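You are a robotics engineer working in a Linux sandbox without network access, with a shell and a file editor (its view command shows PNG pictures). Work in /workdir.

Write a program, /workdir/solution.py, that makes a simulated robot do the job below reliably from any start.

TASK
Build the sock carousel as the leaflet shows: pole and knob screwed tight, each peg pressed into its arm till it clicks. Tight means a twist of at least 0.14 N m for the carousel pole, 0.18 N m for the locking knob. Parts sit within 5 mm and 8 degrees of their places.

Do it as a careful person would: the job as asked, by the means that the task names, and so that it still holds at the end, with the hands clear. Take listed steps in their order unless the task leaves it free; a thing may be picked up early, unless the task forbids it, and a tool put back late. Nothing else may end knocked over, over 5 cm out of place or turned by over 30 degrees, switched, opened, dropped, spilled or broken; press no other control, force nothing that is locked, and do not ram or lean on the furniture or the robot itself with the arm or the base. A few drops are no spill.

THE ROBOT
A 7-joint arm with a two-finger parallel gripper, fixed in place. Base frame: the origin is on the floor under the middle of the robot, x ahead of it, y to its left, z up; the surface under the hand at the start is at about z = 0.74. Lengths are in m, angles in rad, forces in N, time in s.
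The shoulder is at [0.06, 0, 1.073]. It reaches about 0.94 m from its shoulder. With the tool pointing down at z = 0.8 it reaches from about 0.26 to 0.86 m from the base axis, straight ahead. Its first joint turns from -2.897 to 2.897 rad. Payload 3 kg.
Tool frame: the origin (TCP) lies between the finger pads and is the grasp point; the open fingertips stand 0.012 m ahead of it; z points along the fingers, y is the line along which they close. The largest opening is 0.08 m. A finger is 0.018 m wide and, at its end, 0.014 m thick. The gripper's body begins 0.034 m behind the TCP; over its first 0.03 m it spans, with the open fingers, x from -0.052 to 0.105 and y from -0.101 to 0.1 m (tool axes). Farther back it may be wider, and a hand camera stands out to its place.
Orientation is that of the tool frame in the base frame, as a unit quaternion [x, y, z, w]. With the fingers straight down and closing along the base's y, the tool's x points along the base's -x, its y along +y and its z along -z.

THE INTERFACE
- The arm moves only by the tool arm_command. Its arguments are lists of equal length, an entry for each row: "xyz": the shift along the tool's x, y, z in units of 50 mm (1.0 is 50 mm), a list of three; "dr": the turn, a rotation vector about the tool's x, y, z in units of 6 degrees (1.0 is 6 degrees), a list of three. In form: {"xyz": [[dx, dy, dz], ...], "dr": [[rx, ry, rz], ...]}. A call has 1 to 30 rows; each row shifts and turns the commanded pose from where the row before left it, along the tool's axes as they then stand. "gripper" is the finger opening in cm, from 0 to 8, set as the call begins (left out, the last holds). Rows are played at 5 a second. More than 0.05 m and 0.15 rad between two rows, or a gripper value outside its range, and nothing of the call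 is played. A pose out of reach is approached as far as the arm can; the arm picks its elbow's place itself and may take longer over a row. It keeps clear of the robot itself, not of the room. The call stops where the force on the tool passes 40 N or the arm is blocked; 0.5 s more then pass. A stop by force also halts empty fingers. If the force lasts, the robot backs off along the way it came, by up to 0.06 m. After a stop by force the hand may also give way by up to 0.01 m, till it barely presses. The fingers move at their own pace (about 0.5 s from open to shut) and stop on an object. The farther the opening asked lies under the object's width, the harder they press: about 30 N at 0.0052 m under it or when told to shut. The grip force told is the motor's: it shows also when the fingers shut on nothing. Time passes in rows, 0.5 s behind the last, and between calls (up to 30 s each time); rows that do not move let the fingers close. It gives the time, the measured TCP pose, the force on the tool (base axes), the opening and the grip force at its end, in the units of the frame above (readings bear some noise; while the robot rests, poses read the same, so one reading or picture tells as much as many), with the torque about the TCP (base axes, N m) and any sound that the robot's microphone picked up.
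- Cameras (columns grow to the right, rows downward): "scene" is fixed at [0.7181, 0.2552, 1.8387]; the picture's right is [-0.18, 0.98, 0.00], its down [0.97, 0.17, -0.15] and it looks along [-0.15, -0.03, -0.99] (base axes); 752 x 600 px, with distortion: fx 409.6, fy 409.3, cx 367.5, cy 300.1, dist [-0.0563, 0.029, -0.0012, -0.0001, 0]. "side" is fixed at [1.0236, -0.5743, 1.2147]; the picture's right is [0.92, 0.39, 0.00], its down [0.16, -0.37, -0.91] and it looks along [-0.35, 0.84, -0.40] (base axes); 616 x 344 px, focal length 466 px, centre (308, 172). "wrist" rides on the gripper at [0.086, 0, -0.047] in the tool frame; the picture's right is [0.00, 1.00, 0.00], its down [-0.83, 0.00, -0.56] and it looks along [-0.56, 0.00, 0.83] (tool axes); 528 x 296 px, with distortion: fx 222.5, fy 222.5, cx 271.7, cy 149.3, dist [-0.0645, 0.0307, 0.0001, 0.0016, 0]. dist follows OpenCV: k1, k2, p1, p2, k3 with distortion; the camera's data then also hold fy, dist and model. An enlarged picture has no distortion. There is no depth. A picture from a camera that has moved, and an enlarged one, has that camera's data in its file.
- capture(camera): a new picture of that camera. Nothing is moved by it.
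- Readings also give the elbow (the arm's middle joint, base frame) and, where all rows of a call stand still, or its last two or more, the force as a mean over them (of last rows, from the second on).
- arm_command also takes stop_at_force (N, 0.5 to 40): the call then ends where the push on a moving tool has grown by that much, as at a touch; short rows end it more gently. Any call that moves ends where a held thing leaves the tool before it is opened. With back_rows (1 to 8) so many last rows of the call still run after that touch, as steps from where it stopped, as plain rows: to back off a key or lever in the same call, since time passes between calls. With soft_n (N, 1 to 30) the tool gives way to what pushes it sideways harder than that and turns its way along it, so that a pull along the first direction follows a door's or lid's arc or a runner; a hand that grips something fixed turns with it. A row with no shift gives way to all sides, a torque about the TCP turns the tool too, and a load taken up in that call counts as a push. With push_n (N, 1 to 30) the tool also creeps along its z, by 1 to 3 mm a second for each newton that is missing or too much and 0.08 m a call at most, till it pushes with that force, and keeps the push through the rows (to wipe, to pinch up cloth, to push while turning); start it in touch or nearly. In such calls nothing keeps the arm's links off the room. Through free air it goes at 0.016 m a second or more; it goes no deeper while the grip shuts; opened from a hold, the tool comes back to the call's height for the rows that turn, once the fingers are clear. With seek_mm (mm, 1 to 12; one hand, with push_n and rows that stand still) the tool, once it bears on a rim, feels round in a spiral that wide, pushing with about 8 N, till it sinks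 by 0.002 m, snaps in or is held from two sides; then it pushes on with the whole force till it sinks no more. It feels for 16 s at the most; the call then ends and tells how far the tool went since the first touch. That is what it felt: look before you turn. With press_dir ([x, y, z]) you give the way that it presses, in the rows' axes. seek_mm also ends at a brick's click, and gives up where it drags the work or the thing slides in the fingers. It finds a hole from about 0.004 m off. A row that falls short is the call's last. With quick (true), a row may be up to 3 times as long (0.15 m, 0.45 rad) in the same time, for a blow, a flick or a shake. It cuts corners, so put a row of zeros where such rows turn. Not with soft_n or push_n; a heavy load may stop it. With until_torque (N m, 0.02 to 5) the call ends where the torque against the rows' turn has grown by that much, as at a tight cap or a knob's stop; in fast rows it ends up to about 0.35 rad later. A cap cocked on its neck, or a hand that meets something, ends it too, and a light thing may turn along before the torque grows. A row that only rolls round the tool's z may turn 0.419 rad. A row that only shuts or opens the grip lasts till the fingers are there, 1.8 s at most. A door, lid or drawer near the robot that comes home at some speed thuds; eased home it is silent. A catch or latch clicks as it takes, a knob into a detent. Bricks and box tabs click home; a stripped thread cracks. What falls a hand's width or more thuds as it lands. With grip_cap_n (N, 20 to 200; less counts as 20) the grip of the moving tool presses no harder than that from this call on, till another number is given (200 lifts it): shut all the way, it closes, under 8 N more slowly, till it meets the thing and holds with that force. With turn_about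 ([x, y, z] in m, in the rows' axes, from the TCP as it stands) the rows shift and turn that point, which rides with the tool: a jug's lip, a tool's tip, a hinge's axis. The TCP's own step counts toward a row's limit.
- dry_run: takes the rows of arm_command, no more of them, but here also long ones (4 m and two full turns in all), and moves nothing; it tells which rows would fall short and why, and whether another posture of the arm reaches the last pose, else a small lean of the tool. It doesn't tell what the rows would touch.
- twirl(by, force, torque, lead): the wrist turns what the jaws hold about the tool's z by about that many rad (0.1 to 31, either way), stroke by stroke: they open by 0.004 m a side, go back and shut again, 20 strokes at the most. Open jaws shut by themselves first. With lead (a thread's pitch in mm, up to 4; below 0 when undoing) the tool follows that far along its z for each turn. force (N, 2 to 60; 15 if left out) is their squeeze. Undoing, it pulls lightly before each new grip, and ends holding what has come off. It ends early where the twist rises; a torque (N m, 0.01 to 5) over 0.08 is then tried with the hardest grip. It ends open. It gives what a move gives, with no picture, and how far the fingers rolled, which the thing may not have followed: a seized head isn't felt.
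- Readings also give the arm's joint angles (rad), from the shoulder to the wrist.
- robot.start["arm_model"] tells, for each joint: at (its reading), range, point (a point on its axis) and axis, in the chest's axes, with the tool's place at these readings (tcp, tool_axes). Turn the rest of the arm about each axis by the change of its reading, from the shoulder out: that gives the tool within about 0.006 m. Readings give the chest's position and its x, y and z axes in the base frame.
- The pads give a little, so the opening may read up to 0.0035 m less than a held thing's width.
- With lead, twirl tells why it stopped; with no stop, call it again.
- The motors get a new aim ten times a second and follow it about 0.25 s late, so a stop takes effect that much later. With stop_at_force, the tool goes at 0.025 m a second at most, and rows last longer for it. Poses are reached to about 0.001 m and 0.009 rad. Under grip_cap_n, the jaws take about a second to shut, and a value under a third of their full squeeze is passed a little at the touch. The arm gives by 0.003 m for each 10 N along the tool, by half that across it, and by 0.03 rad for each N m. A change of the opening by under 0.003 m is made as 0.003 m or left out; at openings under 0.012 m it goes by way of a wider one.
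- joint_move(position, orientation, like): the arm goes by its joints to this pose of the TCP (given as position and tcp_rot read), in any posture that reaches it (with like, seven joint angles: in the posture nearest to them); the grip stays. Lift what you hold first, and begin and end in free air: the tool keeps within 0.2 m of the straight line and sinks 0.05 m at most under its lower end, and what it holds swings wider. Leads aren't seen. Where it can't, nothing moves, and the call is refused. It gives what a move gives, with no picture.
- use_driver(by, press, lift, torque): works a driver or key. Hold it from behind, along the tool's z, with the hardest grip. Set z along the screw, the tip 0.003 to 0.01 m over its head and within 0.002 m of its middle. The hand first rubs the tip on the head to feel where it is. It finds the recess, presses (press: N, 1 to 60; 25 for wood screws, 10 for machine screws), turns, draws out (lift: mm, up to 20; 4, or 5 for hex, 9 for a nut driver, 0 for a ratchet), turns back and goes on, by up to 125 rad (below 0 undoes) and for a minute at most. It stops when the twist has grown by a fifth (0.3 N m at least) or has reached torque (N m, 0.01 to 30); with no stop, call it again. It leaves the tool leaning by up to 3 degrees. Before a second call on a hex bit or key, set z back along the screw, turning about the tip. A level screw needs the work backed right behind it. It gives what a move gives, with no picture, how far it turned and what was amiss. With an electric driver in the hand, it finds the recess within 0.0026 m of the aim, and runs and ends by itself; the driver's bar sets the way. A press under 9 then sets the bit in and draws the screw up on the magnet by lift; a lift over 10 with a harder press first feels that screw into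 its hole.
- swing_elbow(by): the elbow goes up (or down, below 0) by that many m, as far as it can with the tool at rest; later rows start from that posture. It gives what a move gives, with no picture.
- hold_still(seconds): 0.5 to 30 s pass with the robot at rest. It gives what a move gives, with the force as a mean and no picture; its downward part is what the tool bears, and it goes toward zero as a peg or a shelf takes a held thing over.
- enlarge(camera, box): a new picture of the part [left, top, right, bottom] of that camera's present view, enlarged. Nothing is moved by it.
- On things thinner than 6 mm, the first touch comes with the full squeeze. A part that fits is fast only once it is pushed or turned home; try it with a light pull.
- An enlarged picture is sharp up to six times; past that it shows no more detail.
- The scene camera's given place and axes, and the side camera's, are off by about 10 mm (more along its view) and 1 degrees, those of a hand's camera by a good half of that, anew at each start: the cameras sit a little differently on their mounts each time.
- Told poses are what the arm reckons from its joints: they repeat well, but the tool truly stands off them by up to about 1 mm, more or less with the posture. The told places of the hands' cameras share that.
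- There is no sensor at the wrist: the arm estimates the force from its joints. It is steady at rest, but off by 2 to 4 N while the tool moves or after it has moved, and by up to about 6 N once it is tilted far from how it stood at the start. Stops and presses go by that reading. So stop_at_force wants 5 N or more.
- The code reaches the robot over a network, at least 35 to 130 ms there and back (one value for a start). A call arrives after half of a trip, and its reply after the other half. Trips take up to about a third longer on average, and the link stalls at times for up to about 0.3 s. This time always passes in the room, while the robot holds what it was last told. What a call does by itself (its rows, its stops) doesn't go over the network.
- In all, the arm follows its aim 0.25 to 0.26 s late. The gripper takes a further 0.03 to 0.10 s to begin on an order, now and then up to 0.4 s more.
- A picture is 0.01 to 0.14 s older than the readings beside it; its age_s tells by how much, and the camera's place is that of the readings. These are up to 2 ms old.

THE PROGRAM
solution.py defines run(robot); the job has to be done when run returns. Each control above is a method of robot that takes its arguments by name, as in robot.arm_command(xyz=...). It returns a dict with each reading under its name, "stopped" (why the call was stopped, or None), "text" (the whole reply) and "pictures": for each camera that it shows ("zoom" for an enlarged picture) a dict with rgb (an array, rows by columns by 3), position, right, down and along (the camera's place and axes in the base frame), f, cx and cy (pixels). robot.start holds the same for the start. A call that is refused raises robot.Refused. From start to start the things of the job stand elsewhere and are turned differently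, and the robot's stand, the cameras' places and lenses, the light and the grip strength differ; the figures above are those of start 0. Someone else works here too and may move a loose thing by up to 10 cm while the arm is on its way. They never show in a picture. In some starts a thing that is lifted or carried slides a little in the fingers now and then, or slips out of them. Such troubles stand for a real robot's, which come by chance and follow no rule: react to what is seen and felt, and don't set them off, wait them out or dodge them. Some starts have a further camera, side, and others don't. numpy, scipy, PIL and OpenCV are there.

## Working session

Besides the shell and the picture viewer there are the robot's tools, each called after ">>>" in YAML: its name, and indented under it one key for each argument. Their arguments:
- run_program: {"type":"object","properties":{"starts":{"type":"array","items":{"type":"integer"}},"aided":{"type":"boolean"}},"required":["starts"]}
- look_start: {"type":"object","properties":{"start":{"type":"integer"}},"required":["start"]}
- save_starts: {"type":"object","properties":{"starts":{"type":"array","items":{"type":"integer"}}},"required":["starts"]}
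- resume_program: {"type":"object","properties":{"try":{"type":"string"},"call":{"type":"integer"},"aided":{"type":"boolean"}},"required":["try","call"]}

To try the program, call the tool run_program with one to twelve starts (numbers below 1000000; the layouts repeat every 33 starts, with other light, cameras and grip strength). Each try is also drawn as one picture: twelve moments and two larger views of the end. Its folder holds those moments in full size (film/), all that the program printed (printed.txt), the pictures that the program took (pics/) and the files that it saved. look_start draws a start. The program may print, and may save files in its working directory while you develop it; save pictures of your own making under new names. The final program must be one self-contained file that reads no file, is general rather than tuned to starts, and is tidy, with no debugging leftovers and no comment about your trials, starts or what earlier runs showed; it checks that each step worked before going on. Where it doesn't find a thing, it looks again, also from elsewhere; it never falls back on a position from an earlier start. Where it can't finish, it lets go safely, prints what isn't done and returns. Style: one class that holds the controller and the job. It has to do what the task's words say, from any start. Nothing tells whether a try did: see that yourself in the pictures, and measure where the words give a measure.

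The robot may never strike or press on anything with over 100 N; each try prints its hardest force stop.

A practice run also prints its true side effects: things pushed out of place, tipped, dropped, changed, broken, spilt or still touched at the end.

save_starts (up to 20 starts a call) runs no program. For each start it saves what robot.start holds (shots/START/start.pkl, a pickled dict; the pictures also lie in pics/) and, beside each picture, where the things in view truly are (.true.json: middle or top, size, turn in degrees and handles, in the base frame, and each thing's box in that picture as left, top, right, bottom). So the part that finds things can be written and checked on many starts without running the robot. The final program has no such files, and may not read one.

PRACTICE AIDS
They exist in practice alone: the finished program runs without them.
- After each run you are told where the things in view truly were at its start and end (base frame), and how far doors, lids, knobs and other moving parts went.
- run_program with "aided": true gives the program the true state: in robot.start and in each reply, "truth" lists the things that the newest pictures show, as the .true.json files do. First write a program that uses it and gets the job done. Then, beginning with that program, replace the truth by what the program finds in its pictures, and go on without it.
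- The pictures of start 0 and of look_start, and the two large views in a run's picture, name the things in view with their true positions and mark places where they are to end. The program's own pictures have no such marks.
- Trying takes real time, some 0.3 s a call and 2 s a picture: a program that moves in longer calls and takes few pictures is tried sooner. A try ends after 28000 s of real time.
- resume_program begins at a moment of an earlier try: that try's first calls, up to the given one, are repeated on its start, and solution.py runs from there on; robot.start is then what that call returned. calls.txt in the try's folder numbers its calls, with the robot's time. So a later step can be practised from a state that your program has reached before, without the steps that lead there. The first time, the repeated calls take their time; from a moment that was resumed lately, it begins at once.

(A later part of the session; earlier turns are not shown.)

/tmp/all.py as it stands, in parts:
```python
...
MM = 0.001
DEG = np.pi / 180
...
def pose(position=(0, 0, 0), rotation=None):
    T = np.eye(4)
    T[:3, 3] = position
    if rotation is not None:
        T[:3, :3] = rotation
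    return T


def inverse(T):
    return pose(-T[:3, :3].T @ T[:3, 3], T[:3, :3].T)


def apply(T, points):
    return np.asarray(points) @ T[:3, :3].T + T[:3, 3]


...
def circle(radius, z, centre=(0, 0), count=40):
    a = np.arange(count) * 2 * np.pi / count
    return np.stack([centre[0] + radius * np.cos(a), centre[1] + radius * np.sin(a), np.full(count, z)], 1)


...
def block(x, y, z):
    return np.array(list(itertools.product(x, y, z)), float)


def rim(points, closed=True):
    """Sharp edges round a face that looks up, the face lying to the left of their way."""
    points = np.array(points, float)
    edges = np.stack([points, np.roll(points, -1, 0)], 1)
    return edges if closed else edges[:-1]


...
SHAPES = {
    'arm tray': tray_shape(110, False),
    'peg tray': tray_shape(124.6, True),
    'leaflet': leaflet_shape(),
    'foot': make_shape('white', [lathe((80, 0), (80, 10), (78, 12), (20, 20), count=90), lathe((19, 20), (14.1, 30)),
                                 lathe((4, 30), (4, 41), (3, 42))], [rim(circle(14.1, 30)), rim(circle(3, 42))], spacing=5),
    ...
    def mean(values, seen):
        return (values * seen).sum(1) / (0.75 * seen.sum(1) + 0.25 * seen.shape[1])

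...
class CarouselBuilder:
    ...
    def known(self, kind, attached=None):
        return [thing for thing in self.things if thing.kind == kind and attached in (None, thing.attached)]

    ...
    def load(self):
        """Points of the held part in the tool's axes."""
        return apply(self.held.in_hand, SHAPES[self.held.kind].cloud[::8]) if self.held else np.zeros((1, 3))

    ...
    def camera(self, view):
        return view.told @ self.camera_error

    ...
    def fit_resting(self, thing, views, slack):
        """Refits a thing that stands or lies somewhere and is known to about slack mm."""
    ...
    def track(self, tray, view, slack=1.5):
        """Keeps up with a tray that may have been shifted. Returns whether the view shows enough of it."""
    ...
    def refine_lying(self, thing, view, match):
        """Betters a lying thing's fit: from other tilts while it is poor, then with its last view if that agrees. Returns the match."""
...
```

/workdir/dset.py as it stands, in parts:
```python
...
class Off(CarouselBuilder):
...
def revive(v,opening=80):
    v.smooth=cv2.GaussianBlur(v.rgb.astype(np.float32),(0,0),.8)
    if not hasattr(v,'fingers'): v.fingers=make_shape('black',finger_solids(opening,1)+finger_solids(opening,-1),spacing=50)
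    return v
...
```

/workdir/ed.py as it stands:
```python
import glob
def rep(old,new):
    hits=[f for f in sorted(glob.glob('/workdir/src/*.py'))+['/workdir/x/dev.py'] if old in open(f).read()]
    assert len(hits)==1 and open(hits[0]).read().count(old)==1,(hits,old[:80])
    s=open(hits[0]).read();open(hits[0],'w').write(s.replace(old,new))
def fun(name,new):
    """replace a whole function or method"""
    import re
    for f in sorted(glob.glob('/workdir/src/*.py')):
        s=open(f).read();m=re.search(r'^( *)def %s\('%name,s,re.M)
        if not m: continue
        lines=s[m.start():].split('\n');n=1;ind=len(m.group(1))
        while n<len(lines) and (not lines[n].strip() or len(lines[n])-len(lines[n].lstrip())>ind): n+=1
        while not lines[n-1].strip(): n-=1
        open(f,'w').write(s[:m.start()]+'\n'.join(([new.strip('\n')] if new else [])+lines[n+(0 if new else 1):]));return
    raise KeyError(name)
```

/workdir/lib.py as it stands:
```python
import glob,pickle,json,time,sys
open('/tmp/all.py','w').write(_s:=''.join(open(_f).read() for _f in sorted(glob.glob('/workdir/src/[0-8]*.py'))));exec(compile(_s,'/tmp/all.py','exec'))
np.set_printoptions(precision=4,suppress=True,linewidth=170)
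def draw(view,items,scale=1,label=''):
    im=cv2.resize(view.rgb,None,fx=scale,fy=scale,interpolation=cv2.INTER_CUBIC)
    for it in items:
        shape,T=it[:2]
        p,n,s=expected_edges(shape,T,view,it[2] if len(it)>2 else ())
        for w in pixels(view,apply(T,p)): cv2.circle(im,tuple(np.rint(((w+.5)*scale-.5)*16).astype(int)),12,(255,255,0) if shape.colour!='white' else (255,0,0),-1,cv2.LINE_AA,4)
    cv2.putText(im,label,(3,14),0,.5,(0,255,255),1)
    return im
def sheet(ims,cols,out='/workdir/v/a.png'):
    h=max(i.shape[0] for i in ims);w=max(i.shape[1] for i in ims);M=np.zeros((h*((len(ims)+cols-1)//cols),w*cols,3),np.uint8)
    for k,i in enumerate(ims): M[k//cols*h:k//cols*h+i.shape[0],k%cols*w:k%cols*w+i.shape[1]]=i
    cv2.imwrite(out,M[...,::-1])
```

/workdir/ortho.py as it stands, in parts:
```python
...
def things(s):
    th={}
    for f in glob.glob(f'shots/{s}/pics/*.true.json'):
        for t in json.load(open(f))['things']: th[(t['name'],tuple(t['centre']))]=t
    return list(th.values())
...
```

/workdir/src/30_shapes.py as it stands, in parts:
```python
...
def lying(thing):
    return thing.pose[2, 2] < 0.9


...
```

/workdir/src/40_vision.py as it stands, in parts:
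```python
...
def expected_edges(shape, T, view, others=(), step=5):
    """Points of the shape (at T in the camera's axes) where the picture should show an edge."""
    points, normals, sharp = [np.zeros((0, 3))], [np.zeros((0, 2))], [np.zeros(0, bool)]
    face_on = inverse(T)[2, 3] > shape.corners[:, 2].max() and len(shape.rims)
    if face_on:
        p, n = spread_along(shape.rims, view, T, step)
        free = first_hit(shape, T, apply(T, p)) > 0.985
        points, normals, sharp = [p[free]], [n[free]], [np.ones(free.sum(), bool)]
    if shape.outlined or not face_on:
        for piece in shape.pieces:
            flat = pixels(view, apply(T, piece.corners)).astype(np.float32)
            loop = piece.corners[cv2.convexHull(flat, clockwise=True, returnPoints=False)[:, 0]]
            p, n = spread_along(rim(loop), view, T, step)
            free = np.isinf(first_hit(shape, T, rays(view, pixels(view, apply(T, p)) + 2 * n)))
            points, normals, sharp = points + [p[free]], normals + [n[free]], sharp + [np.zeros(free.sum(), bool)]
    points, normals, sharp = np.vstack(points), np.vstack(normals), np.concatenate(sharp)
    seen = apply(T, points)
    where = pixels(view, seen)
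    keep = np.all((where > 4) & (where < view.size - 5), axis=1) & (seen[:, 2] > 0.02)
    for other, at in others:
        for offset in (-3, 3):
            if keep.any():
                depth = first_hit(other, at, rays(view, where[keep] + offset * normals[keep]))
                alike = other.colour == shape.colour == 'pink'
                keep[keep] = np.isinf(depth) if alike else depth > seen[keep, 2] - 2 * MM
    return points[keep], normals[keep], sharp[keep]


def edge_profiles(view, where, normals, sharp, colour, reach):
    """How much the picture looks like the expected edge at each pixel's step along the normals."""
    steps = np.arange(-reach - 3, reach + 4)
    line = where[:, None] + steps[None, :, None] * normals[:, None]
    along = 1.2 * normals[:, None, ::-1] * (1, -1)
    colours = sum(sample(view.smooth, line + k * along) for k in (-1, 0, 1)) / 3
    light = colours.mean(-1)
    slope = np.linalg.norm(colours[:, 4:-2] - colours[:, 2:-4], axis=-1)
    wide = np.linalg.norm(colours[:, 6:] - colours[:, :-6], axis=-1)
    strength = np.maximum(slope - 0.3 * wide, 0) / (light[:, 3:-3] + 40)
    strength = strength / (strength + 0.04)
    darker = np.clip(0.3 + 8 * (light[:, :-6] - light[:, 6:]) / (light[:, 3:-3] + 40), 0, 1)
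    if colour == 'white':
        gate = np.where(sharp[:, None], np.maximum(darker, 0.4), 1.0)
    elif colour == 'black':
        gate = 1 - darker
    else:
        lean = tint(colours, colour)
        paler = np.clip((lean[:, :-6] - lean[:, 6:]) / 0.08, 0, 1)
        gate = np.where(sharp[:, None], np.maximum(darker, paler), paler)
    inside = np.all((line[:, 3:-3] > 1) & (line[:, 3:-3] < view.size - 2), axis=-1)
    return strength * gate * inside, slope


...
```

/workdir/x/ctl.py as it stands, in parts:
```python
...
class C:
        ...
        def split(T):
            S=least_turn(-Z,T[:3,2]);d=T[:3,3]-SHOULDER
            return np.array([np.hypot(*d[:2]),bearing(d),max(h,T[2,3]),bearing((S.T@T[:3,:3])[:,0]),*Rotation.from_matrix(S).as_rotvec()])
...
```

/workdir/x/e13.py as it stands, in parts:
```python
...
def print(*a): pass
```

View /workdir/v/a.png

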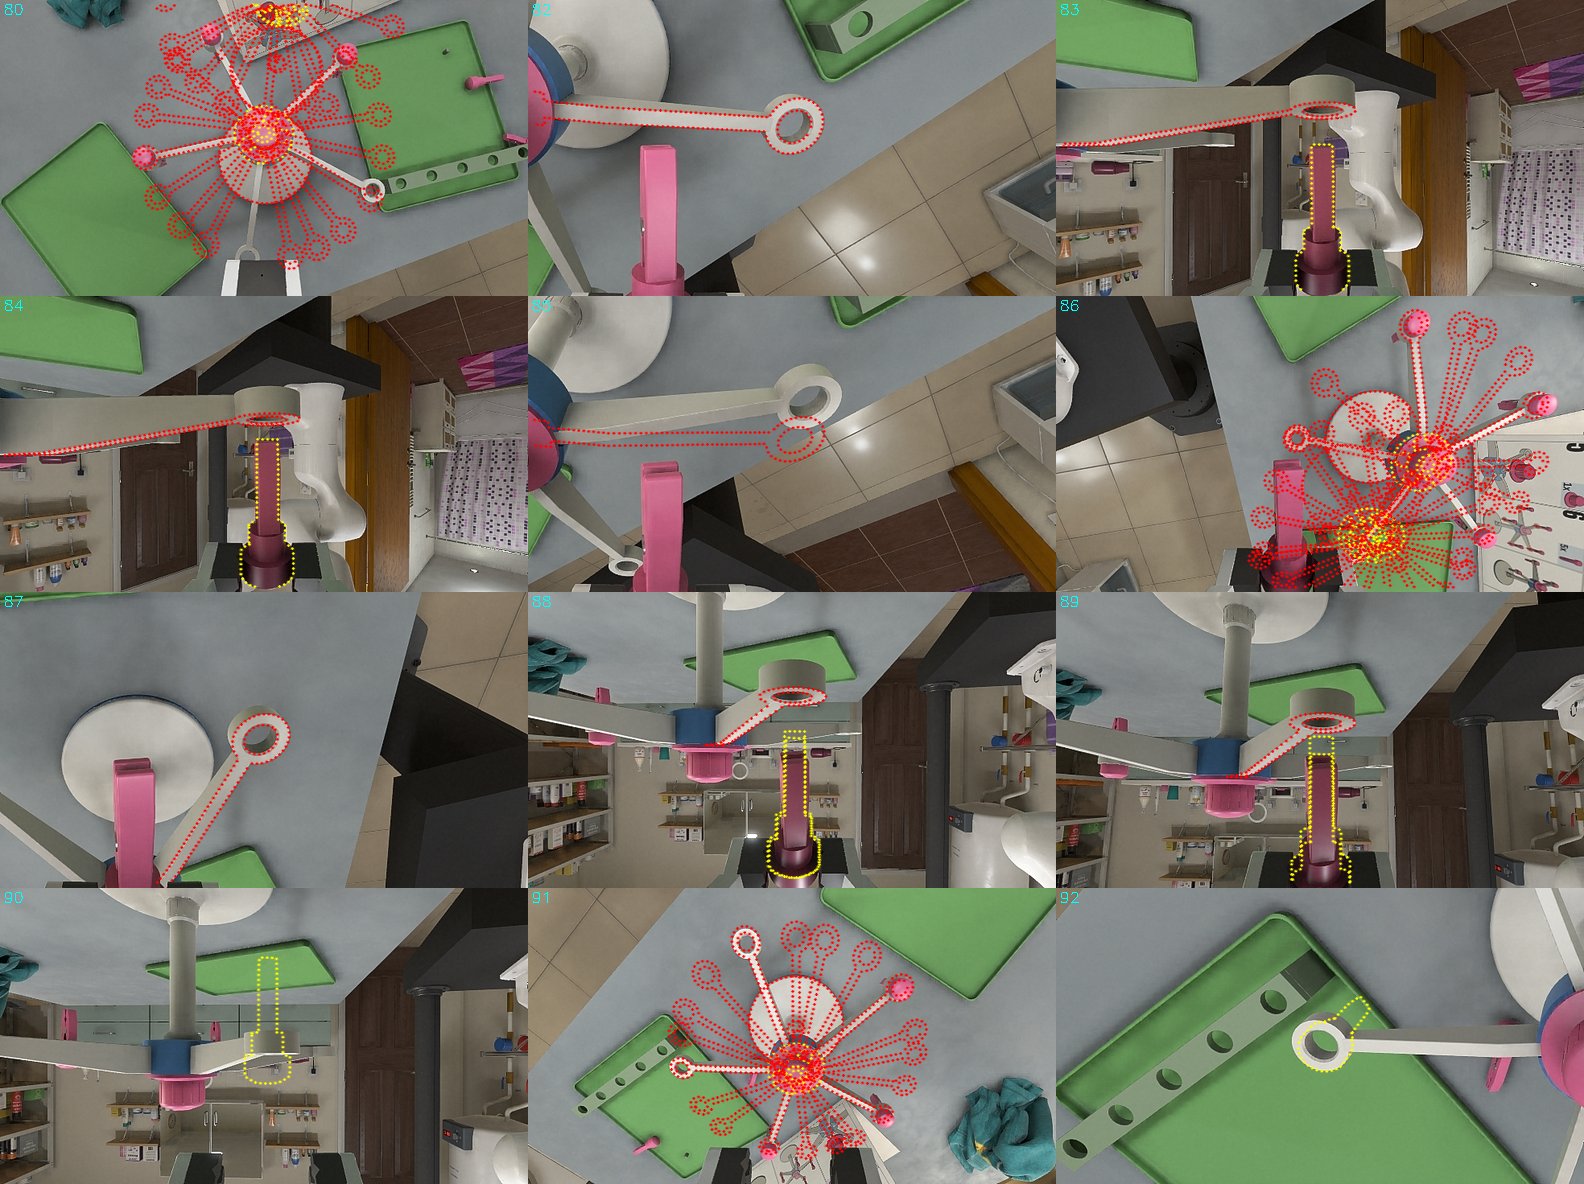

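```bash
cd /workdir; cat lv.py; sed -n 1,45p x/dev.py | cut -c1-260
```

```text
from dset import *
# usage: lv.py RUN n n RUN n ...  -> views with their fits ('12r' = raw)
ims=[]
for a in sys.argv[1:]:
    if '_' in a: L=pickle.load(open(f'runs/{a}/log.pkl','rb'));continue
    n=int(a.rstrip('r'));v=revive(L[n]['view']);last={}
    for k,T,m in v.fits: last[(k,tuple(np.round(apply(T,SHAPES[k].cloud.mean(0))/.03)))]=(k,T,m)
    ims.append(draw(v,[] if 'r' in a else [(SHAPES[k],T) for k,T,m in last.values()],1,f'{n}'))
sheet(ims,min(len(ims),3 if len(ims)!=4 else 2),__import__("os").environ.get("O","/workdir/v/a.png"))


# ---- development wrapper (not part of the final program)
import pickle,time,copy
np.set_printoptions(precision=4,suppress=True,linewidth=170)
_dbg=open('debug.txt','w')
def dbg(*a): print(*a,file=_dbg,flush=True)
class Counted:
    def __init__(self,r): self.r=r;self.n=0;self.start=r.start;self.Refused=r.Refused
    def __getattr__(self,k):
        def f(**a): self.n+=1;return getattr(self.r,k)(**a)
        return f
class Dev(CarouselBuilder):
    def __init__(self,robot):
        self.log=[];self.errors=[];self.quiet=False;self.calls=0;self.truth=robot.start.get('truth')
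        super().__init__(Counted(robot));self.snaps={}
    def snap(self,why):
        d={k:v for k,v in vars(self).items() if k not in('robot','log','snaps','errors','missing')};d['reply']={k:v for k,v in self.reply.items() if k!='pictures'}
        memo={}
        for t in self.things:
            if getattr(t,'view',None) is not None: memo[id(t.view)]=t.view.n
        self.snaps[self.robot.n]=copy.deepcopy(d,memo);dbg('@ %d %s'%(self.robot.n,why))
    def advance(self):
        self.snap('advance %s %d'%(self.missing()[0],self.failures));return super().advance()
    def restore(self,folder,n):
        self.log,snaps=pickle.load(open(folder+'/log.pkl','rb')),pickle.load(open(folder+'/snaps.pkl','rb'));vars(self).update(snaps[n])
        if hasattr(self,'robot'): self.robot.n=n
        for t in self.things:
            t.view=self.log[t.view]['view'];t.view.smooth=cv2.GaussianBlur(t.view.rgb.astype(np.float32),(0,0),.8)
    def note(self,r):
        super().note(r)
        if r.get('truth'): self.truth=r['truth']
        known=('time_s','position','tcp_rot','wrist_','opening','grasp_force','joint','elbow','chest','mean force','stops so far')
        extra=[l[:110] for l in r['text'].split('\n') if l and not l.startswith(known)]
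        self.calls+=1;dbg('   .%d'%self.robot.n,r['time_s'],np.round(np.array(r['position'])*1e3,1),'F',r['wrist_force'],'Mz',r['wrist_torque'][2],'o',r['opening'],'q',np.round(self.joints,1).tolist(),*extra)
        return r
    def look(self,target,half):
        v=super().look(target,half);v.n=len(self.log);v.fits=[]
        w=copy.copy(v);w.smooth=None;self.log.append(dict(view=w,error=self.camera_error,tool=self.tool,truth=self.truth,things=[(t.kind,t.pose) for t in self.things]));dbg('look',v.n);return v
    def fit(self,things,views,*a,**k):
        r=super().fit(things,views,*a,**k);T=r.motion@things[0].pose
        if not self.quiet: dbg('  fit',things[0].kind,[v.n for v in views],'match',np.round(r.matches,2),'n',r.count,np.round(r.values[:3]*1e3,1),np.round(r.values[3:]/DEG,1),'at',np.round(T[:3,3]*1e3,1),'tilt %.1f'%(np.arccos(min(1,T[2,2]))/DEG))
        if not self.quiet: views[-1].fits+=[(t.kind,inverse(self.camera(views[-1]))@r.motion@t.pose,r.match) for t in things]
        return r
    def discover(self,view,*a):
```

```bash
cd /workdir && sed -n 140,300p src/55_see.py; cat dset.py | cut -c1-220
```

```text
                    self.forget(thing)

    def track(self, tray, view, slack=1.5):
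        """Keeps up with a tray that may have been shifted. Returns whether the view shows enough of it."""
        before = tray.pose
        for slack, least_count in ((slack, 50), (8, 150)):
            result = self.fit_resting(tray, [view], slack)
            if result.match > 0.55 and result.count > least_count:
                return True
            tray.pose = before
        return False

    def confirm(self, view, thing, sign, depth):
        """Refits a thing to a new view. Returns the trust in it, 0 to 1."""
        if self.support(view, thing, sign, depth)[0] < 0.4:
            return 1.0
        before = thing.pose
        result = self.fit_resting(thing, [view], 4)
        if result.count < 15:
            thing.pose = before
            return 1.0
        match = self.refine_lying(thing, view, result.match) if lying(thing) else result.match
        thing.view = view
        return min(match, 0.3 + 2 * self.support(view, thing, sign, depth)[1])

    def refine_lying(self, thing, view, match):
        """Betters a lying thing's fit: from other tilts while it is poor, then with its last view if that agrees. Returns the match."""
        best = first = thing.pose
        pivot = pose(SHAPES[thing.kind].cloud.mean(0))
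        for tilt in (0, -9 * DEG, 9 * DEG):
            if 0.55 < match < 0.9:
                thing.pose = first @ pivot @ pose(rotation=turn(tilt * Y)) @ inverse(pivot)
                other = self.fit_resting(thing, [view], 4).match
                match, best = (other, thing.pose) if other > match else (match, best)
        thing.pose = best
        if np.any(self.fit_resting(thing, [thing.view, view], 2).matches < (0.65, match - 0.1)):
            thing.pose = best
        return match

    def covered(self, view, depth, thing):
        """The depth map with the thing's own pixels set so that they count for nothing else."""
        own = depth_map(view, self.bodies(view, [thing])[1:])
        return np.where(own < np.minimum(depth + 0.02, 9), 0, depth)

    def discover(self, view, kind, sign, depth):
        """The thing of that kind that best explains what is left unexplained in the view, if any does."""
        camera, best = self.camera(view), None
        stances = STANCES[kind] if kind in self.fallen else STANCES[kind][:1]
        guesses = [guess for stance in stances for guess in spot(view, camera, sign, depth, stance, self.ground)]
        if kind == 'pole':
            guesses += spot_standing_pole(view, camera, depth, self.ground)
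        for tray, x in itertools.product(self.known('peg tray'), RACK_HOLES) if kind == 'peg' else ():
            peg = Record(kind=kind, pose=tray.pose @ pose(np.array([x, RACK_LINE, 7]) * MM))
            share, coloured = self.support(view, peg, sign, depth)
            guesses.append((coloured * (share > 0.15), peg.pose))
        guesses = sorted((guess for guess in guesses if self.plausible(Record(kind=kind, pose=guess[1]))), key=lambda guess: -guess[0])
        if guesses and kind == 'peg tray':
            guesses.insert(1, (guesses[0][0], guesses[0][1] @ pose(rotation=about_z(np.pi))))
        least_score, least_match, least_merit, least_share = PROOF[kind]
        for score, T in guesses[:5 * len(stances)]:
            if score < max(least_score, guesses[0][0] - 0.25):
                break
            thing = Record(kind=kind, pose=T, attached=False, view=view, misses=[])
            result = self.fit_resting(thing, [view], 8 if kind in FIXTURES else 3)
            share, coloured = self.support(view, thing, sign, depth)
            thing.match, thing.merit = result.match, score + result.match
            sound = result.match > least_match and thing.merit > least_merit and share > least_share and coloured > 0.45
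            if sound and result.count > 8 and (best is None or thing.merit > best.merit):
                best = thing
        if best and lying(best):
            self.refine_lying(best, view, best.match)
        return best

    def plausible(self, thing):
        """Whether a thing is near the others, and a part within reach. Much looks like an arm, but an arm does not roll far."""
        middle = self.middle(thing)
        apart = min((np.linalg.norm((middle - other.pose[:3, 3])[:2]) for other in self.things if other.kind in FIXTURES[:3]), default=0)
        if thing.kind == 'arm':
            by_leaflet = [apply(inverse(leaflet.pose), middle) for leaflet in self.known('leaflet')]
            return apart < 0.3 and not any(abs(x) < 0.22 and abs(y) < 0.1 for x, y, _ in by_leaflet)
        return apart < 0.8 and (thing.kind in FIXTURES or np.linalg.norm(middle[:2]) < 1.05)

    def survey(self):
        """Finds the trays, the foot and the leaflet, calibrates the camera and looks over the parts."""
        self.things, angle = [], bearing(self.tool[:3, 3])
        self.move(shifted(self.aim, max(0, TABLE + 0.44 - self.aim[2, 3]) * Z))
        for offset, distance in ((0, 0.72), (0, 0.75), (25, 0.56), (-15, 0.85), (-25, 0.56), (15, 0.85), (55, 0.68), (-55, 0.68)):
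            for thing in self.things + self.known('leaflet') + self.known('foot'):
                angle = bearing(thing.pose[:3, 3])
            way = heading(np.clip(angle + offset * DEG, -85 * DEG, 85 * DEG))
            self.view_from(distance * way + TABLE * Z, 0.6, unit((distance - 0.4) * way - 0.53 * Z))
            self.observe(self.look(distance * way + TABLE * Z, 1), [kind for kind in FIXTURES if not self.known(kind)])
            if len(self.things) == len(FIXTURES):
                break
        if not all(self.known(kind) for kind in ('foot', 'peg tray', 'arm tray')):
            raise RuntimeError('the foot and the trays were not all found')
        foot = self.known('foot')[0]
        self.calibrate(foot)
        for thing in self.others(foot):
            self.fit_resting(thing, [thing.view], 6)
        for tray in self.known('arm tray') + self.known('peg tray'):
            self.look_over(tray)
        self.add_to_carousel(foot)

    def look_over(self, tray):
        """Measures a tray from above, and finds the parts in and round it."""
        self.view_from(tray.pose[:3, 3], 0.38)
        view = self.look(tray.pose[:3, 3], 0.22)
        if not self.track(tray, view, 4) and self.failures < 3:
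            raise RuntimeError(f'the {tray.kind} is not seen in its place')
        for leaflet in self.known('leaflet'):
            self.fit_resting(leaflet, [leaflet.view, view], 3)
        self.observe(view)

    def calibrate(self, foot):
        """Finds how the wrist camera truly sits, from views of the foot with the hand turned and raised differently."""
        centre, views, seen = foot.pose[:3, 3], [], []
        for azimuth, height, aside in ((130, 0.19, 0.05), (130, 0.08, 0), (230, 0.08, 0), (230, 0.19, -0.05), (330, 0.19, 0), (330, 0.08, 0)):
            axes = facing_down(bearing(centre) + azimuth * DEG)
            self.travel(pose(centre + height * Z + aside * axes[:, 1], axes))
            views.append(self.look(centre + 0.025 * Z, 0.48 * height))
            for slack in (15, 5):
                foot.pose = self.fit([foot], views[-1:], slack, 0.01, 0.01, 2 * slack).motion @ foot.pose
            seen.append(apply(inverse(self.camera(views[-1])), foot.pose[:3, 3]))

        def place(x):
            """x holds the camera's error, the foot's offset, and the arm's own error in each view."""
            return [inverse(nudged(view.told, x)) @ pose(centre + (x[6], x[7], 0) + off) for view, off in zip(views, x[8:].reshape(-1, 3))]

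        sigma = np.array([0.006] * 3 + [0.008] * 3 + [0.02] * 2 + [0.0005] * 18)
        values = least_squares(lambda x: np.append((np.array(place(x))[:, :3, 3] - seen) / MM, x / sigma), 0 * sigma, x_scale=sigma).x
        for reach in (3 * MM, 2 * MM):
            result = align([(SHAPES['foot'], view, self.bodies(view, [])) for view in views], place, sigma, reach, values)
            values = result.values
        if result.matches.min() < 0.6:
            raise RuntimeError('the views of the foot do not agree')
        self.camera_error = nudged(np.eye(4), values)
        foot.pose = pose(centre + (values[6], values[7], 0))

    def search(self, kind):
        """Looks from one place after another until a loose part of that kind is known."""
        pegs, arms, foot = (self.known(name)[0].pose for name in ('peg tray', 'arm tray', 'foot'))
        places = [(pegs[:3, 3], unit(pegs[:3, :3] @ way)) for way in ((0, 1, -1.2), (0.6, -0.6, -1), (-0.6, -0.6, -1))]
        places += [(T[:3, 3], -Z) for T in (arms, foot, pegs)]
        places += [(foot[:3, 3] + 0.3 * heading(angle), -Z) for angle in np.arange(6) * np.pi / 3]
        for _ in range(len(places) + 1):
            if self.known(kind, False):
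                return
            if self.last_seen is None:
                target, direction = places[self.searches % len(places)]
                self.searches += 1
            else:
                target, direction = np.append(self.last_seen[:2], TABLE), -Z
            self.grip(0.08)
            try:
                self.view_from(target, 0.36, direction)
                self.observe(self.look(target, 0.24))
            finally:
                self.last_seen = None
        if not self.known(kind, False):
            raise RuntimeError(f'no {kind} is to be seen')
from lib import *
def load(s):
    d=pickle.load(open(f'/workdir/data/{s}.pkl','rb'))
    for e in d:
        v=make_view(e['pic']);e['view']=v
        e['cam']=v.told if e['name'].startswith('scene') else v.told@d[-1]['fix']
    return d
def get(d,name):
    r=[e for e in d if e['name']==name];return r[0] if r else None
def truth(d):
    th={}
    for e in d:
        for t in e['truth'] or []: th[(t['name'],tuple(t['centre']))]=t
    return list(th.values())
def alltruth(s):
    import ortho
    th={}
    for t in ortho.things(s)+truth(load(s)): th[(t['name'],tuple(np.round(t['centre'],2)))]=t
    return list(th.values())
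MOUNT=pose([.0863,-.0003,-.0466],np.array([[0,1,0],[-.8269,0,-.5623],[-.5623,0,.8269]]).T)
class Off(CarouselBuilder):
    def __init__(self,err=np.eye(4)):
        self.fallen=set();self.things=[];self.sockets=[];self.held=None;self.failures=0;self.tray_home=None;self.early_tries=5;self.aim=pose((.5,.3,1.1),facing_down(np.pi));self.wide=Record(f=222.5,centre=np.array([271.,
def revive(v,opening=80):
    v.smooth=cv2.GaussianBlur(v.rgb.astype(np.float32),(0,0),.8)
    if not hasattr(v,'fingers'): v.fingers=make_shape('black',finger_solids(opening,1)+finger_solids(opening,-1),spacing=50)
    return v
CENTRE={'arm':(.083,0,.011),'pole':(0,0,.086),'peg':(0,0,.03),'hub':(0,0,.02),'knob':(0,0,.016),'foot':(0,0,.021),'leaflet':(0,0,.133),'arm tray':(0,0,.006),'peg tray':(0,0,.027)}
NAMES={'arm':'carousel arm','pole':'carousel pole','peg':'swivel peg','hub':'slotted hub','knob':'locking knob','foot':'weighted carousel foot','leaflet':'leaflet','arm tray':'arm tray','peg tray':'peg tray'}
def compare(kind,T,th):
    c=apply(T,CENTRE[kind]);cand=[t for t in th if NAMES[kind] in t['name']]
    if not cand: return 'notruth',0
    t=min(cand,key=lambda t:np.linalg.norm(c-t['centre']));d=(c-t['centre'])/MM
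    tilt=np.arccos(T[2,2])/DEG;s='%s d%s'%(kind,np.round(d).astype(int).tolist())
    if kind in('arm','leaflet','arm tray','peg tray'): s+=' y%.0f'%wrapped(bearing(T[:3,0])/DEG-t['yaw'],180 if kind=='arm tray' else 360)
    if kind in('peg','pole'): s+=' t%.0f/%d'%(tilt,t['tilt'])
    return s,np.linalg.norm(d)
def fixtures(c,th):
    for k in FIXTURES:
        for t in th:
            if NAMES[k] in t['name']:
                T=pose(t['centre'][:2]+[TABLE],about_z(t['yaw']*DEG));c.things.append(Record(kind=k,pose=T,attached=False,view=None,failures=0));break
def snap(run,n):
    c=Off();L=pickle.load(open(f'/workdir/runs/{run}/log.pkl','rb'));vars(c).update(pickle.load(open(f'/workdir/runs/{run}/snaps.pkl','rb'))[n])
    for t in c.things: t.view=revive(L[t.view]['view'])
    c.L=L;return c
```

```bash
cd /workdir && sed -n 40,123p src/30_shapes.py; python3 lv.py 051_start24 81 81r 84r 96r
```

```text
    cloud = cloud[np.unique(np.floor(cloud / (spacing * MM)), axis=0, return_index=True)[1]]
    return Record(colour=colour, pieces=pieces, cloud=cloud, outlined=outlined,
                  corners=np.vstack([piece.corners for piece in pieces]),
                  rims=np.vstack(rims) * MM if len(rims) else np.zeros((0, 2, 3)))


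def hub_shape():
    top = []
    slot = [(31.78, -3.76), (25.1, -3.76), (25.1, -7.25), (14.6, -7.25), (14.6, 7.25), (25.1, 7.25), (25.1, 3.76)]
    arc = [(32 * np.cos(a), 32 * np.sin(a)) for a in np.linspace(6.75, 65.25, 13)[:-1] * DEG]
    for k in range(5):
        top += [about_z(k * 72 * DEG) @ (x, y, 27) for x, y in slot + arc]
    return make_shape('blue', [lathe((32, 0), (32, 27)), lathe((12, 27), (12, 39), (11, 40))],
                      [rim(top), rim(circle(6.22, 40)[::-1]), rim(circle(11.05, 40))], outlined=False)


def arm_shape():
    """The arm's origin lies on the hub's axis, level with the arm's underside."""
    ring = circle(13.6, 10, (RING_RADIUS / MM, 0))
    web = np.vstack([block((24.7, 49.5), (-3.5, 3.5), (0, 22)), block((125,), (-3.5, 3.5), (0, 10))])
    side = [(24.7, 6.9, 22), (24.7, 3.5, 22), (49.5, 3.5, 22), (124, 3.5, 10.2)]
    top = side[::-1] + [(15, 6.9, 22), (15, -6.9, 22)] + [(x, -y, z) for x, y, z in side]
    return make_shape('white', [block((15, 24.7), (-6.9, 6.9), (0, 22)), web, np.vstack([ring, ring * (1, 1, 0)])],
                      [rim(top, False), rim(np.roll(ring, -22, 0)[:37], False),
                       rim(circle(8, 10, (RING_RADIUS / MM, 0))[::-1])], outlined=False)


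def tray_shape(half_width, with_rack):
    x, y = half_width, 150
    solids = [block((-x, x), (-y, y), (0, 4))]
    for side in (1, -1):
        solids += [block((side * x, side * (x - 3)), (-y, y), (4, 12)), block((-x, x), (side * y, side * (y - 3)), (4, 12))]
    if not with_rack:
        return make_shape('green', solids, floor=4.5)
    near, far = RACK_LINE - 11.8, RACK_LINE + 11.8
    solids += [block((-117, 117), (near, far), (47.5, 54)), lathe((4, 4), (4, 14), centre=(70, 105), count=8)]
    solids += [block((side * 117, side * 113.4), (near, far), (4, 47.5)) for side in (1, -1)]
    rims = [rim([(-117, near, 54), (117, near, 54), (117, far, 54), (-117, far, 54)])]
    rims += [rim(circle(8, 54, (x, RACK_LINE), 16)[::-1]) for x in RACK_HOLES]
    return make_shape('green', solids, rims, floor=4.5)


def leaflet_shape():
    face = np.vstack([block((-210, 210), (-96.5, -93), (0,)), block((-210, 210), (39, 42.5), (265,))])
    return make_shape('white', [face], spacing=8)


def finger_solids(opening, side):
    """One finger in the tool's axes, for an opening in mm."""
    tip = block((-8.8, 8.8), (0, 14), (-6, 12))
    pad = block((-8.8, 8.8), (0, 9), (-16, -6))
    shank = np.vstack([block((-10.5, 10.5), (7, 15), (-6,)), block((-10.5, 10.5), (13, 26.5), (-24, -35))])
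    return [(points + (0, opening / 2, 0)) * (1, side, 1) for points in (tip, pad, shank)]


RING_RADIUS = 137.4 * MM
RACK_LINE, RACK_HOLES = -104.8, (-100, -50, 0, 50, 100)
SHAPES = {
    'arm tray': tray_shape(110, False),
    'peg tray': tray_shape(124.6, True),
    'leaflet': leaflet_shape(),
    'foot': make_shape('white', [lathe((80, 0), (80, 10), (78, 12), (20, 20), count=90), lathe((19, 20), (14.1, 30)),
                                 lathe((4, 30), (4, 41), (3, 42))], [rim(circle(14.1, 30)), rim(circle(3, 42))], spacing=5),
    'pole': make_shape('white', [lathe((13, 0), (13, 16), (11, 19)), lathe((11, 19), (11, 111)),
                                 lathe((11, 111), (16, 117), (16, 121.3)), lathe((6, 121.3), (6, 161.3)),
                                 lathe((4, 161.3), (4, 171), (3, 172))]),
    'hub': hub_shape(),
    'arm': arm_shape(),
    'knob': make_shape('pink', [lathe((30.3, 0), (30.3, 2.3), (19, 6)), lathe((19, 6), (19, 25.5), (17.2, 28), (9, 31), (1, 32))]),
    'peg': make_shape('pink', [lathe((11, 46.5), (11, 55.8), (10.3, 57), (6, 59.4), (1, 60)), lathe((7.6, 35.5), (7.6, 46.5)),
                               np.vstack([block((-5.8, 5.8), (-4, 4), (10.6, 35.5)), block((-3.6, 3.6), (-4, 4), (0,))])]),
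}
# Shadows blur the outline of a hub or an arm that stands on something; otherwise it counts.
OUTLINES = {**SHAPES, 'arm': Record(**{**vars(SHAPES['arm']), 'outlined': True}), 'hub': Record(**{**vars(SHAPES['hub']), 'rims': []})}


def lying(thing):
    return thing.pose[2, 2] < 0.9


def overturned(thing):
    """Whether a part has to be set upright before it can go on."""
    return lying(thing) and thing.kind in ('hub', 'arm', 'knob')
```

View /workdir/v/a.png

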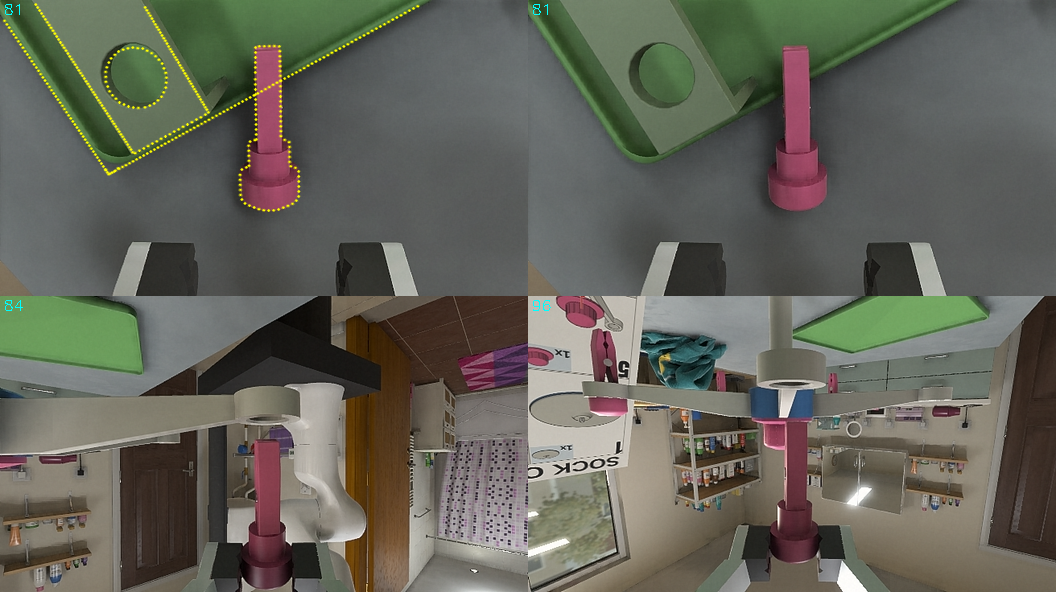

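>>> save_starts:
  starts: [24]

```text
shots/24: start.pkl, pics/000_scene.true.json, pics/000_wrist.true.json, pics/000_side.true.json
```

```bash
cd /workdir && python3 - <<'F'
import json,glob
d=json.load(open('shots/24/pics/000_scene.true.json'))
d=d if isinstance(d,list) else d.get('things',d)
for t in d:
    if 'swivel' in t['name']: print(t)
F
ls shots | tr '\n' ' '; ls runs/*/log.pkl | wc -l; ls runs | tr '\n' ' ' | cut -c1-3000; grep -n "def things" -A8 ortho.py; nproc
```

```text
{'name': 'swivel peg', 'centre': [0.496, 0.369, 0.777], 'size': [0.022, 0.022, 0.06], 'yaw': -16.0, 'tilt': 0, 'foot_top_z': [0.747, 0.807], 'box': [417, 223, 428, 234]}
{'name': 'swivel peg', 'centre': [0.544, 0.356, 0.777], 'size': [0.022, 0.022, 0.06], 'yaw': -16.0, 'tilt': 0, 'foot_top_z': [0.747, 0.807], 'box': [419, 200, 430, 211]}
{'name': 'swivel peg', 'centre': [0.656, 0.49, 0.752], 'size': [0.022, 0.022, 0.06], 'yaw': 117.0, 'tilt': 82, 'foot_top_z': [0.737, 0.768], 'box': [342, 159, 367, 180]}
{'name': 'swivel peg', 'centre': [0.737, 0.442, 0.757], 'size': [0.022, 0.022, 0.06], 'yaw': 164.0, 'tilt': 94, 'foot_top_z': [0.744, 0.77], 'box': [362, 116, 373, 145]}
{'name': 'swivel peg', 'centre': [0.73, 0.323, 0.755], 'size': [0.022, 0.022, 0.06], 'yaw': -13.0, 'tilt': 100, 'foot_top_z': [0.739, 0.772], 'box': [414, 112, 434, 136]}
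0 1 10 11 12 13 14 15 16 17 18 19 2 24 3 4 5 6 7 8 9 128
020_start16 021_start0 021_start1 021_start10 021_start11 021_start2 021_start3 021_start4 021_start5 021_start6 021_start7 021_start8 021_start9 022_start11 022_start3 023_start11 023_start3 024_start1 024_start11 024_start2 024_start3 024_start4 024_start6 025_start1 025_start11 025_start2 025_start3 025_start4 025_start6 026_start0 026_start10 026_start17 026_start18 026_start34 026_start5 026_start7 026_start9 027_start0 027_start17 027_start18 027_start4 027_start5 027_start7 028_start12 028_start13 028_start14 028_start15 028_start16 028_start19 028_start5 028_start8 029_start33 029_start37 029_start38 029_start40 029_start41 029_start46 029_start48 029_start50 030_start41 031_start41 032_start34 032_start35 032_start36 032_start39 032_start42 032_start43 032_start44 032_start45 032_start47 032_start50 033_start43 034_start34 035_start49 035_start51 035_start52 035_start66 035_start67 035_start68 035_start69 035_start70 035_start71 035_start73 035_start76 035_start78 036_start69 036_start72 036_start74 036_start75 036_start77 036_start79 036_start80 036_start81 036_start82 036_start84 037_start69 038_start100 038_start101 038_start103 038_start104 038_start105 038_start69 038_start82 038_start83 038_start85 038_start99 039_start102 039_start106 039_start107 039_start108 039_start109 039_start110 039_start111 039_start112 039_start113 039_start83 040_start82 041_start82 042_start82 043_start82 044_start106 045_start85 046_start106 047_start106 048_start106 049_start114 049_start115 049_start116 049_start117 049_start118 049_start132 049_start133 049_start134 049_start135 049_start136 050_start20 050_start21 050_start22 050_start23 050_start24 050_start25 050_start26 050_start27 050_start28 050_start29 051_start24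 
9:def things(s):
10-    th={}
11-    for f in glob.glob(f'shots/{s}/pics/*.true.json'):
12-        for t in json.load(open(f))['things']: th[(t['name'],tuple(t['centre']))]=t
13-    return list(th.values())
14-if __name__=='__main__':
15-  ims=[]
16-  for s in map(int,sys.argv[2:]):
17-    st=pickle.load(open(f'shots/{s}/start.pkl','rb'));p=st['pictures']['scene'];th=things(s)
2
```

```bash
cd /workdir && cat lib.py | cut -c1-200 | head -40; sed -n 1,40p src/30_shapes.py; cat > mklying.py <<'F'
from dset import *
import ortho,re,glob,os
cases=[]
for r in sorted(glob.glob('runs/0[3-5]*')):
    if not os.path.exists(r+'/log.pkl') or int(r[5:8])<32: continue
    txt=open(r+'/debug.txt').read()
    if 'look 0\n' not in txt: continue
    lay=int(r.split('start')[1])%33
    th=[t for t in ortho.things(lay) if t['name']=='swivel peg' and t['tilt']>45]
    try: L=pickle.load(open(r+'/log.pkl','rb'))
    except Exception as e: continue
    for m in re.finditer(r'fit peg \[(\d+), (\d+)\] .* at \[(.*?)\] tilt (\S+)',txt):
        a,n=int(m[1]),int(m[2])
        if a==n or n>=len(L): continue
        at=np.array(m[3].split(),float)*MM;e=L[n]
        pegs=[(np.linalg.norm(T[:3,3]-at),i) for i,(k,T) in enumerate(e['things']) if k=='peg']
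        if not pegs or not th: continue
        i=min(pegs)[1];T=e['things'][i][1]
        fits=[e['view'].told@e['error']@F for k,F,_ in e['view'].fits if k=='peg'];F=min(fits,key=lambda F:np.linalg.norm(F[:3,3]-at))
        t=min(th,key=lambda t:np.linalg.norm(apply(F,(0,0,.03))-t['centre']))
        if np.linalg.norm((apply(F,(0,0,.03))-t['centre'])[:2])>.004 or np.linalg.norm(e['view'].told[:3,3]-at)>.22: continue
        cases.append(dict(run=r[5:],n=n,view=e['view'],prev=L[a]['view'],error=e['error'],things=e['things'],i=i,truth=t,old=float(m[4])))
    del L
for c in cases: c['view'].smooth=c['prev'].smooth=None
pickle.dump(cases,open('data/lying.pkl','wb'));print(len(cases))
import collections
for c in cases:
    if abs(c['old']-c['truth']['tilt'])>3: print(c['run'],c['n'],c['old'],c['truth']['tilt'])
print(collections.Counter(c['truth']['tilt'] for c in cases))
F
OMP_NUM_THREADS=1 python3 mklying.py; ls -la data/lying.pkl
```

```text
import glob,pickle,json,time,sys
open('/tmp/all.py','w').write(_s:=''.join(open(_f).read() for _f in sorted(glob.glob('/workdir/src/[0-8]*.py'))));exec(compile(_s,'/tmp/all.py','exec'))
np.set_printoptions(precision=4,suppress=True,linewidth=170)
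def draw(view,items,scale=1,label=''):
    im=cv2.resize(view.rgb,None,fx=scale,fy=scale,interpolation=cv2.INTER_CUBIC)
    for it in items:
        shape,T=it[:2]
        p,n,s=expected_edges(shape,T,view,it[2] if len(it)>2 else ())
        for w in pixels(view,apply(T,p)): cv2.circle(im,tuple(np.rint(((w+.5)*scale-.5)*16).astype(int)),12,(255,255,0) if shape.colour!='white' else (255,0,0),-1,cv2.LINE_AA,4)
    cv2.putText(im,label,(3,14),0,.5,(0,255,255),1)
    return im
def sheet(ims,cols,out='/workdir/v/a.png'):
    h=max(i.shape[0] for i in ims);w=max(i.shape[1] for i in ims);M=np.zeros((h*((len(ims)+cols-1)//cols),w*cols,3),np.uint8)
    for k,i in enumerate(ims): M[k//cols*h:k//cols*h+i.shape[0],k%cols*w:k%cols*w+i.shape[1]]=i
    cv2.imwrite(out,M[...,::-1])

# ---------------------------------------------------------------- shapes (given in mm, kept in m)

def circle(radius, z, centre=(0, 0), count=40):
    a = np.arange(count) * 2 * np.pi / count
    return np.stack([centre[0] + radius * np.cos(a), centre[1] + radius * np.sin(a), np.full(count, z)], 1)


def lathe(*profile, centre=(0, 0), count=40):
    return np.vstack([circle(radius, z, centre, count) for radius, z in profile])


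def block(x, y, z):
    return np.array(list(itertools.product(x, y, z)), float)


def rim(points, closed=True):
    """Sharp edges round a face that looks up, the face lying to the left of their way."""
    points = np.array(points, float)
    edges = np.stack([points, np.roll(points, -1, 0)], 1)
    return edges if closed else edges[:-1]


def make_shape(colour, solids, rims=(), outlined=True, spacing=3.0, floor=-np.inf):
    """A body as a union of convex solids, with a cloud of points on its surface above floor."""
    pieces, cloud = [], []
    for points in solids:
        hull = ConvexHull(points * MM)
        faces = np.unique(hull.equations.round(6), axis=0)
        corners = hull.points[hull.vertices]
        middle = corners.mean(0)
        pieces.append(Record(corners=corners, faces=faces, middle=middle,
                             radius=np.linalg.norm(corners - middle, axis=1).max()))
        for a, b, c in hull.points[hull.simplices]:
            n = int(max(np.linalg.norm(e) for e in (a - b, b - c, c - a)) / (0.7 * spacing * MM)) + 1
            i, j = np.triu_indices(n + 1)
            cloud.append(a + np.outer(i / n, b - a) + np.outer(1 - j / n, c - a))
    cloud = np.vstack(cloud)
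    cloud = cloud[cloud[:, 2] > floor * MM]
    cloud = cloud[np.unique(np.floor(cloud / (spacing * MM)), axis=0, return_index=True)[1]]
232
032_start44 78 87.3 84
035_start52 72 82.9 90
036_start81 81 95.4 102
036_start82 84 76.5 90
036_start84 76 78.6 82
038_start103 75 86.8 90
038_start85 79 84.5 90
039_start106 80 78.7 82
039_start108 74 89.7 83
049_start115 82 73.9 90
049_start118 75 86.7 90
051_start24 81 84.8 100
Counter({82: 153, 84: 24, 90: 22, 83: 13, 94: 9, 74: 6, 102: 3, 73: 1, 100: 1})
-rw-r--r-- 1 agent agent 126894262 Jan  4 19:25 data/lying.pkl
```

```bash
cd /workdir && cp -r src /tmp/src_v1 && cp -r src /workdir/src_v1 && cat > blying.py <<'F'
from dset import *
from multiprocessing import Pool
cases=pickle.load(open('data/lying.pkl','rb'))
if len(sys.argv)<2 or sys.argv[1]!='all': cases=[c for k,c in enumerate(cases) if c['truth']['tilt']!=82 or k%4==0 or abs(c['old']-82)>2.5]
def one(e):
    c=Off(e['error']);c.things=[Record(kind=k,pose=T,attached=False,view=revive(e['prev']),misses=[]) for k,T in e['things']]
    t=c.things[e['i']];v=revive(e['view']);c.track(c.known('peg tray')[0],v)
    t0=time.process_time()
    r=c.fit_resting(t,[v],4);m=c.refine_lying(t,v,r.match)
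    return np.arccos(t.pose[2,2])/DEG,(apply(t.pose,(0,0,.03))-e['truth']['centre'])/MM,m,time.process_time()-t0,inverse(c.camera(v))@t.pose
R=Pool(2).map(one,cases);ims=[]
for e,r in zip(cases,R):
    if abs(r[0]-e['truth']['tilt'])>3 or r[2]<.8:
        print(e['run'],e['n'],'old %.0f new %.1f true %d'%(e['old'],r[0],e['truth']['tilt']),np.round(r[1],1),'m %.2f'%r[2]);ims.append(draw(e['view'],[(SHAPES['peg'],r[4])],1,e['run']))
d=np.array([r[0]-e['truth']['tilt'] for e,r in zip(cases,R)])
print(len(d),'mean %.2f rms %.2f med %.2f'%(d.mean(),np.sqrt((d**2).mean()),np.median(abs(d))),'match',np.percentile([r[2] for r in R],[2,10,50]).round(2),'cpu %.2f'%np.mean([r[3] for r in R]))
if ims: sheet(ims[:12],3)
F
OMP_NUM_THREADS=1 python3 blying.py
```

```text
032_start34 100 old 82 new 81.9 true 84 [ 0.3 -0.1 -0.8] m 0.02
035_start49 77 old 91 new 81.0 true 90 [-1.7  1.4  0.6] m 0.96
035_start70 79 old 88 new 87.0 true 90 [-1.7 -1.3 -1.2] m 0.94
036_start82 84 old 76 new 73.5 true 90 [ 0.5 -0.3 -1. ] m 0.98
038_start103 75 old 87 new 86.2 true 90 [ 0.1  0.1 -0.8] m 0.97
038_start85 79 old 84 new 81.8 true 90 [ 0.7 -3.1 -2.5] m 0.92
039_start106 80 old 79 new 78.7 true 82 [-0.3 -1.2  1.1] m 0.98
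039_start108 74 old 90 new 89.7 true 83 [ 0.3 -0.6  2.6] m 0.93
049_start115 82 old 74 new 73.9 true 90 [-1.6  2.2 -1.5] m 0.98
049_start118 75 old 87 new 81.7 true 90 [ 1.  -1.1 -3.7] m 0.93
051_start24 81 old 85 new 84.8 true 100 [-0.2 -0.5 -2.5] m 0.95
122 mean -0.73 rms 3.12 med 0.54 match [0.91 0.93 0.98] cpu 0.29
```

```bash
cd /workdir && cat > /tmp/e.py <<'F'
from ed import *
rep("""block((-3.6, 3.6), (-4, 4), (0,))])]),
}""","""block((-3.6, 3.6), (-4, 4), (0,))])],
                      [rim(circle(11, 46.5)), rim(circle(7.6, 35.5))]),
}""")
rep("""    face_on = inverse(T)[2, 3] > shape.corners[:, 2].max() and len(shape.rims)""","""    face_on = len(shape.rims) and (shape.colour == 'pink' or inverse(T)[2, 3] > shape.corners[:, 2].max())""")
rep("""np.where(sharp[:, None], np.maximum(darker, paler), paler)""","""np.where(sharp[:, None], 1.0 if colour == 'pink' else np.maximum(darker, paler), paler)""")
F
PYTHONPATH=$PYTHONPATH:. python3 /tmp/e.py; OMP_NUM_THREADS=1 python3 blying.py
```

```text
032_start34 100 old 82 new 83.3 true 84 [ 0.4 -0.2  0. ] m 0.03
035_start49 77 old 91 new 73.5 true 90 [-1.9  1.6 -0. ] m 0.94
036_start82 84 old 76 new 73.5 true 90 [ 0.7 -0.3 -1. ] m 0.98
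049_start115 82 old 74 new 73.3 true 90 [-1.6  2.3 -1.7] m 0.91
122 mean -0.62 rms 2.69 med 0.45 match [0.91 0.93 0.97] cpu 0.30
```

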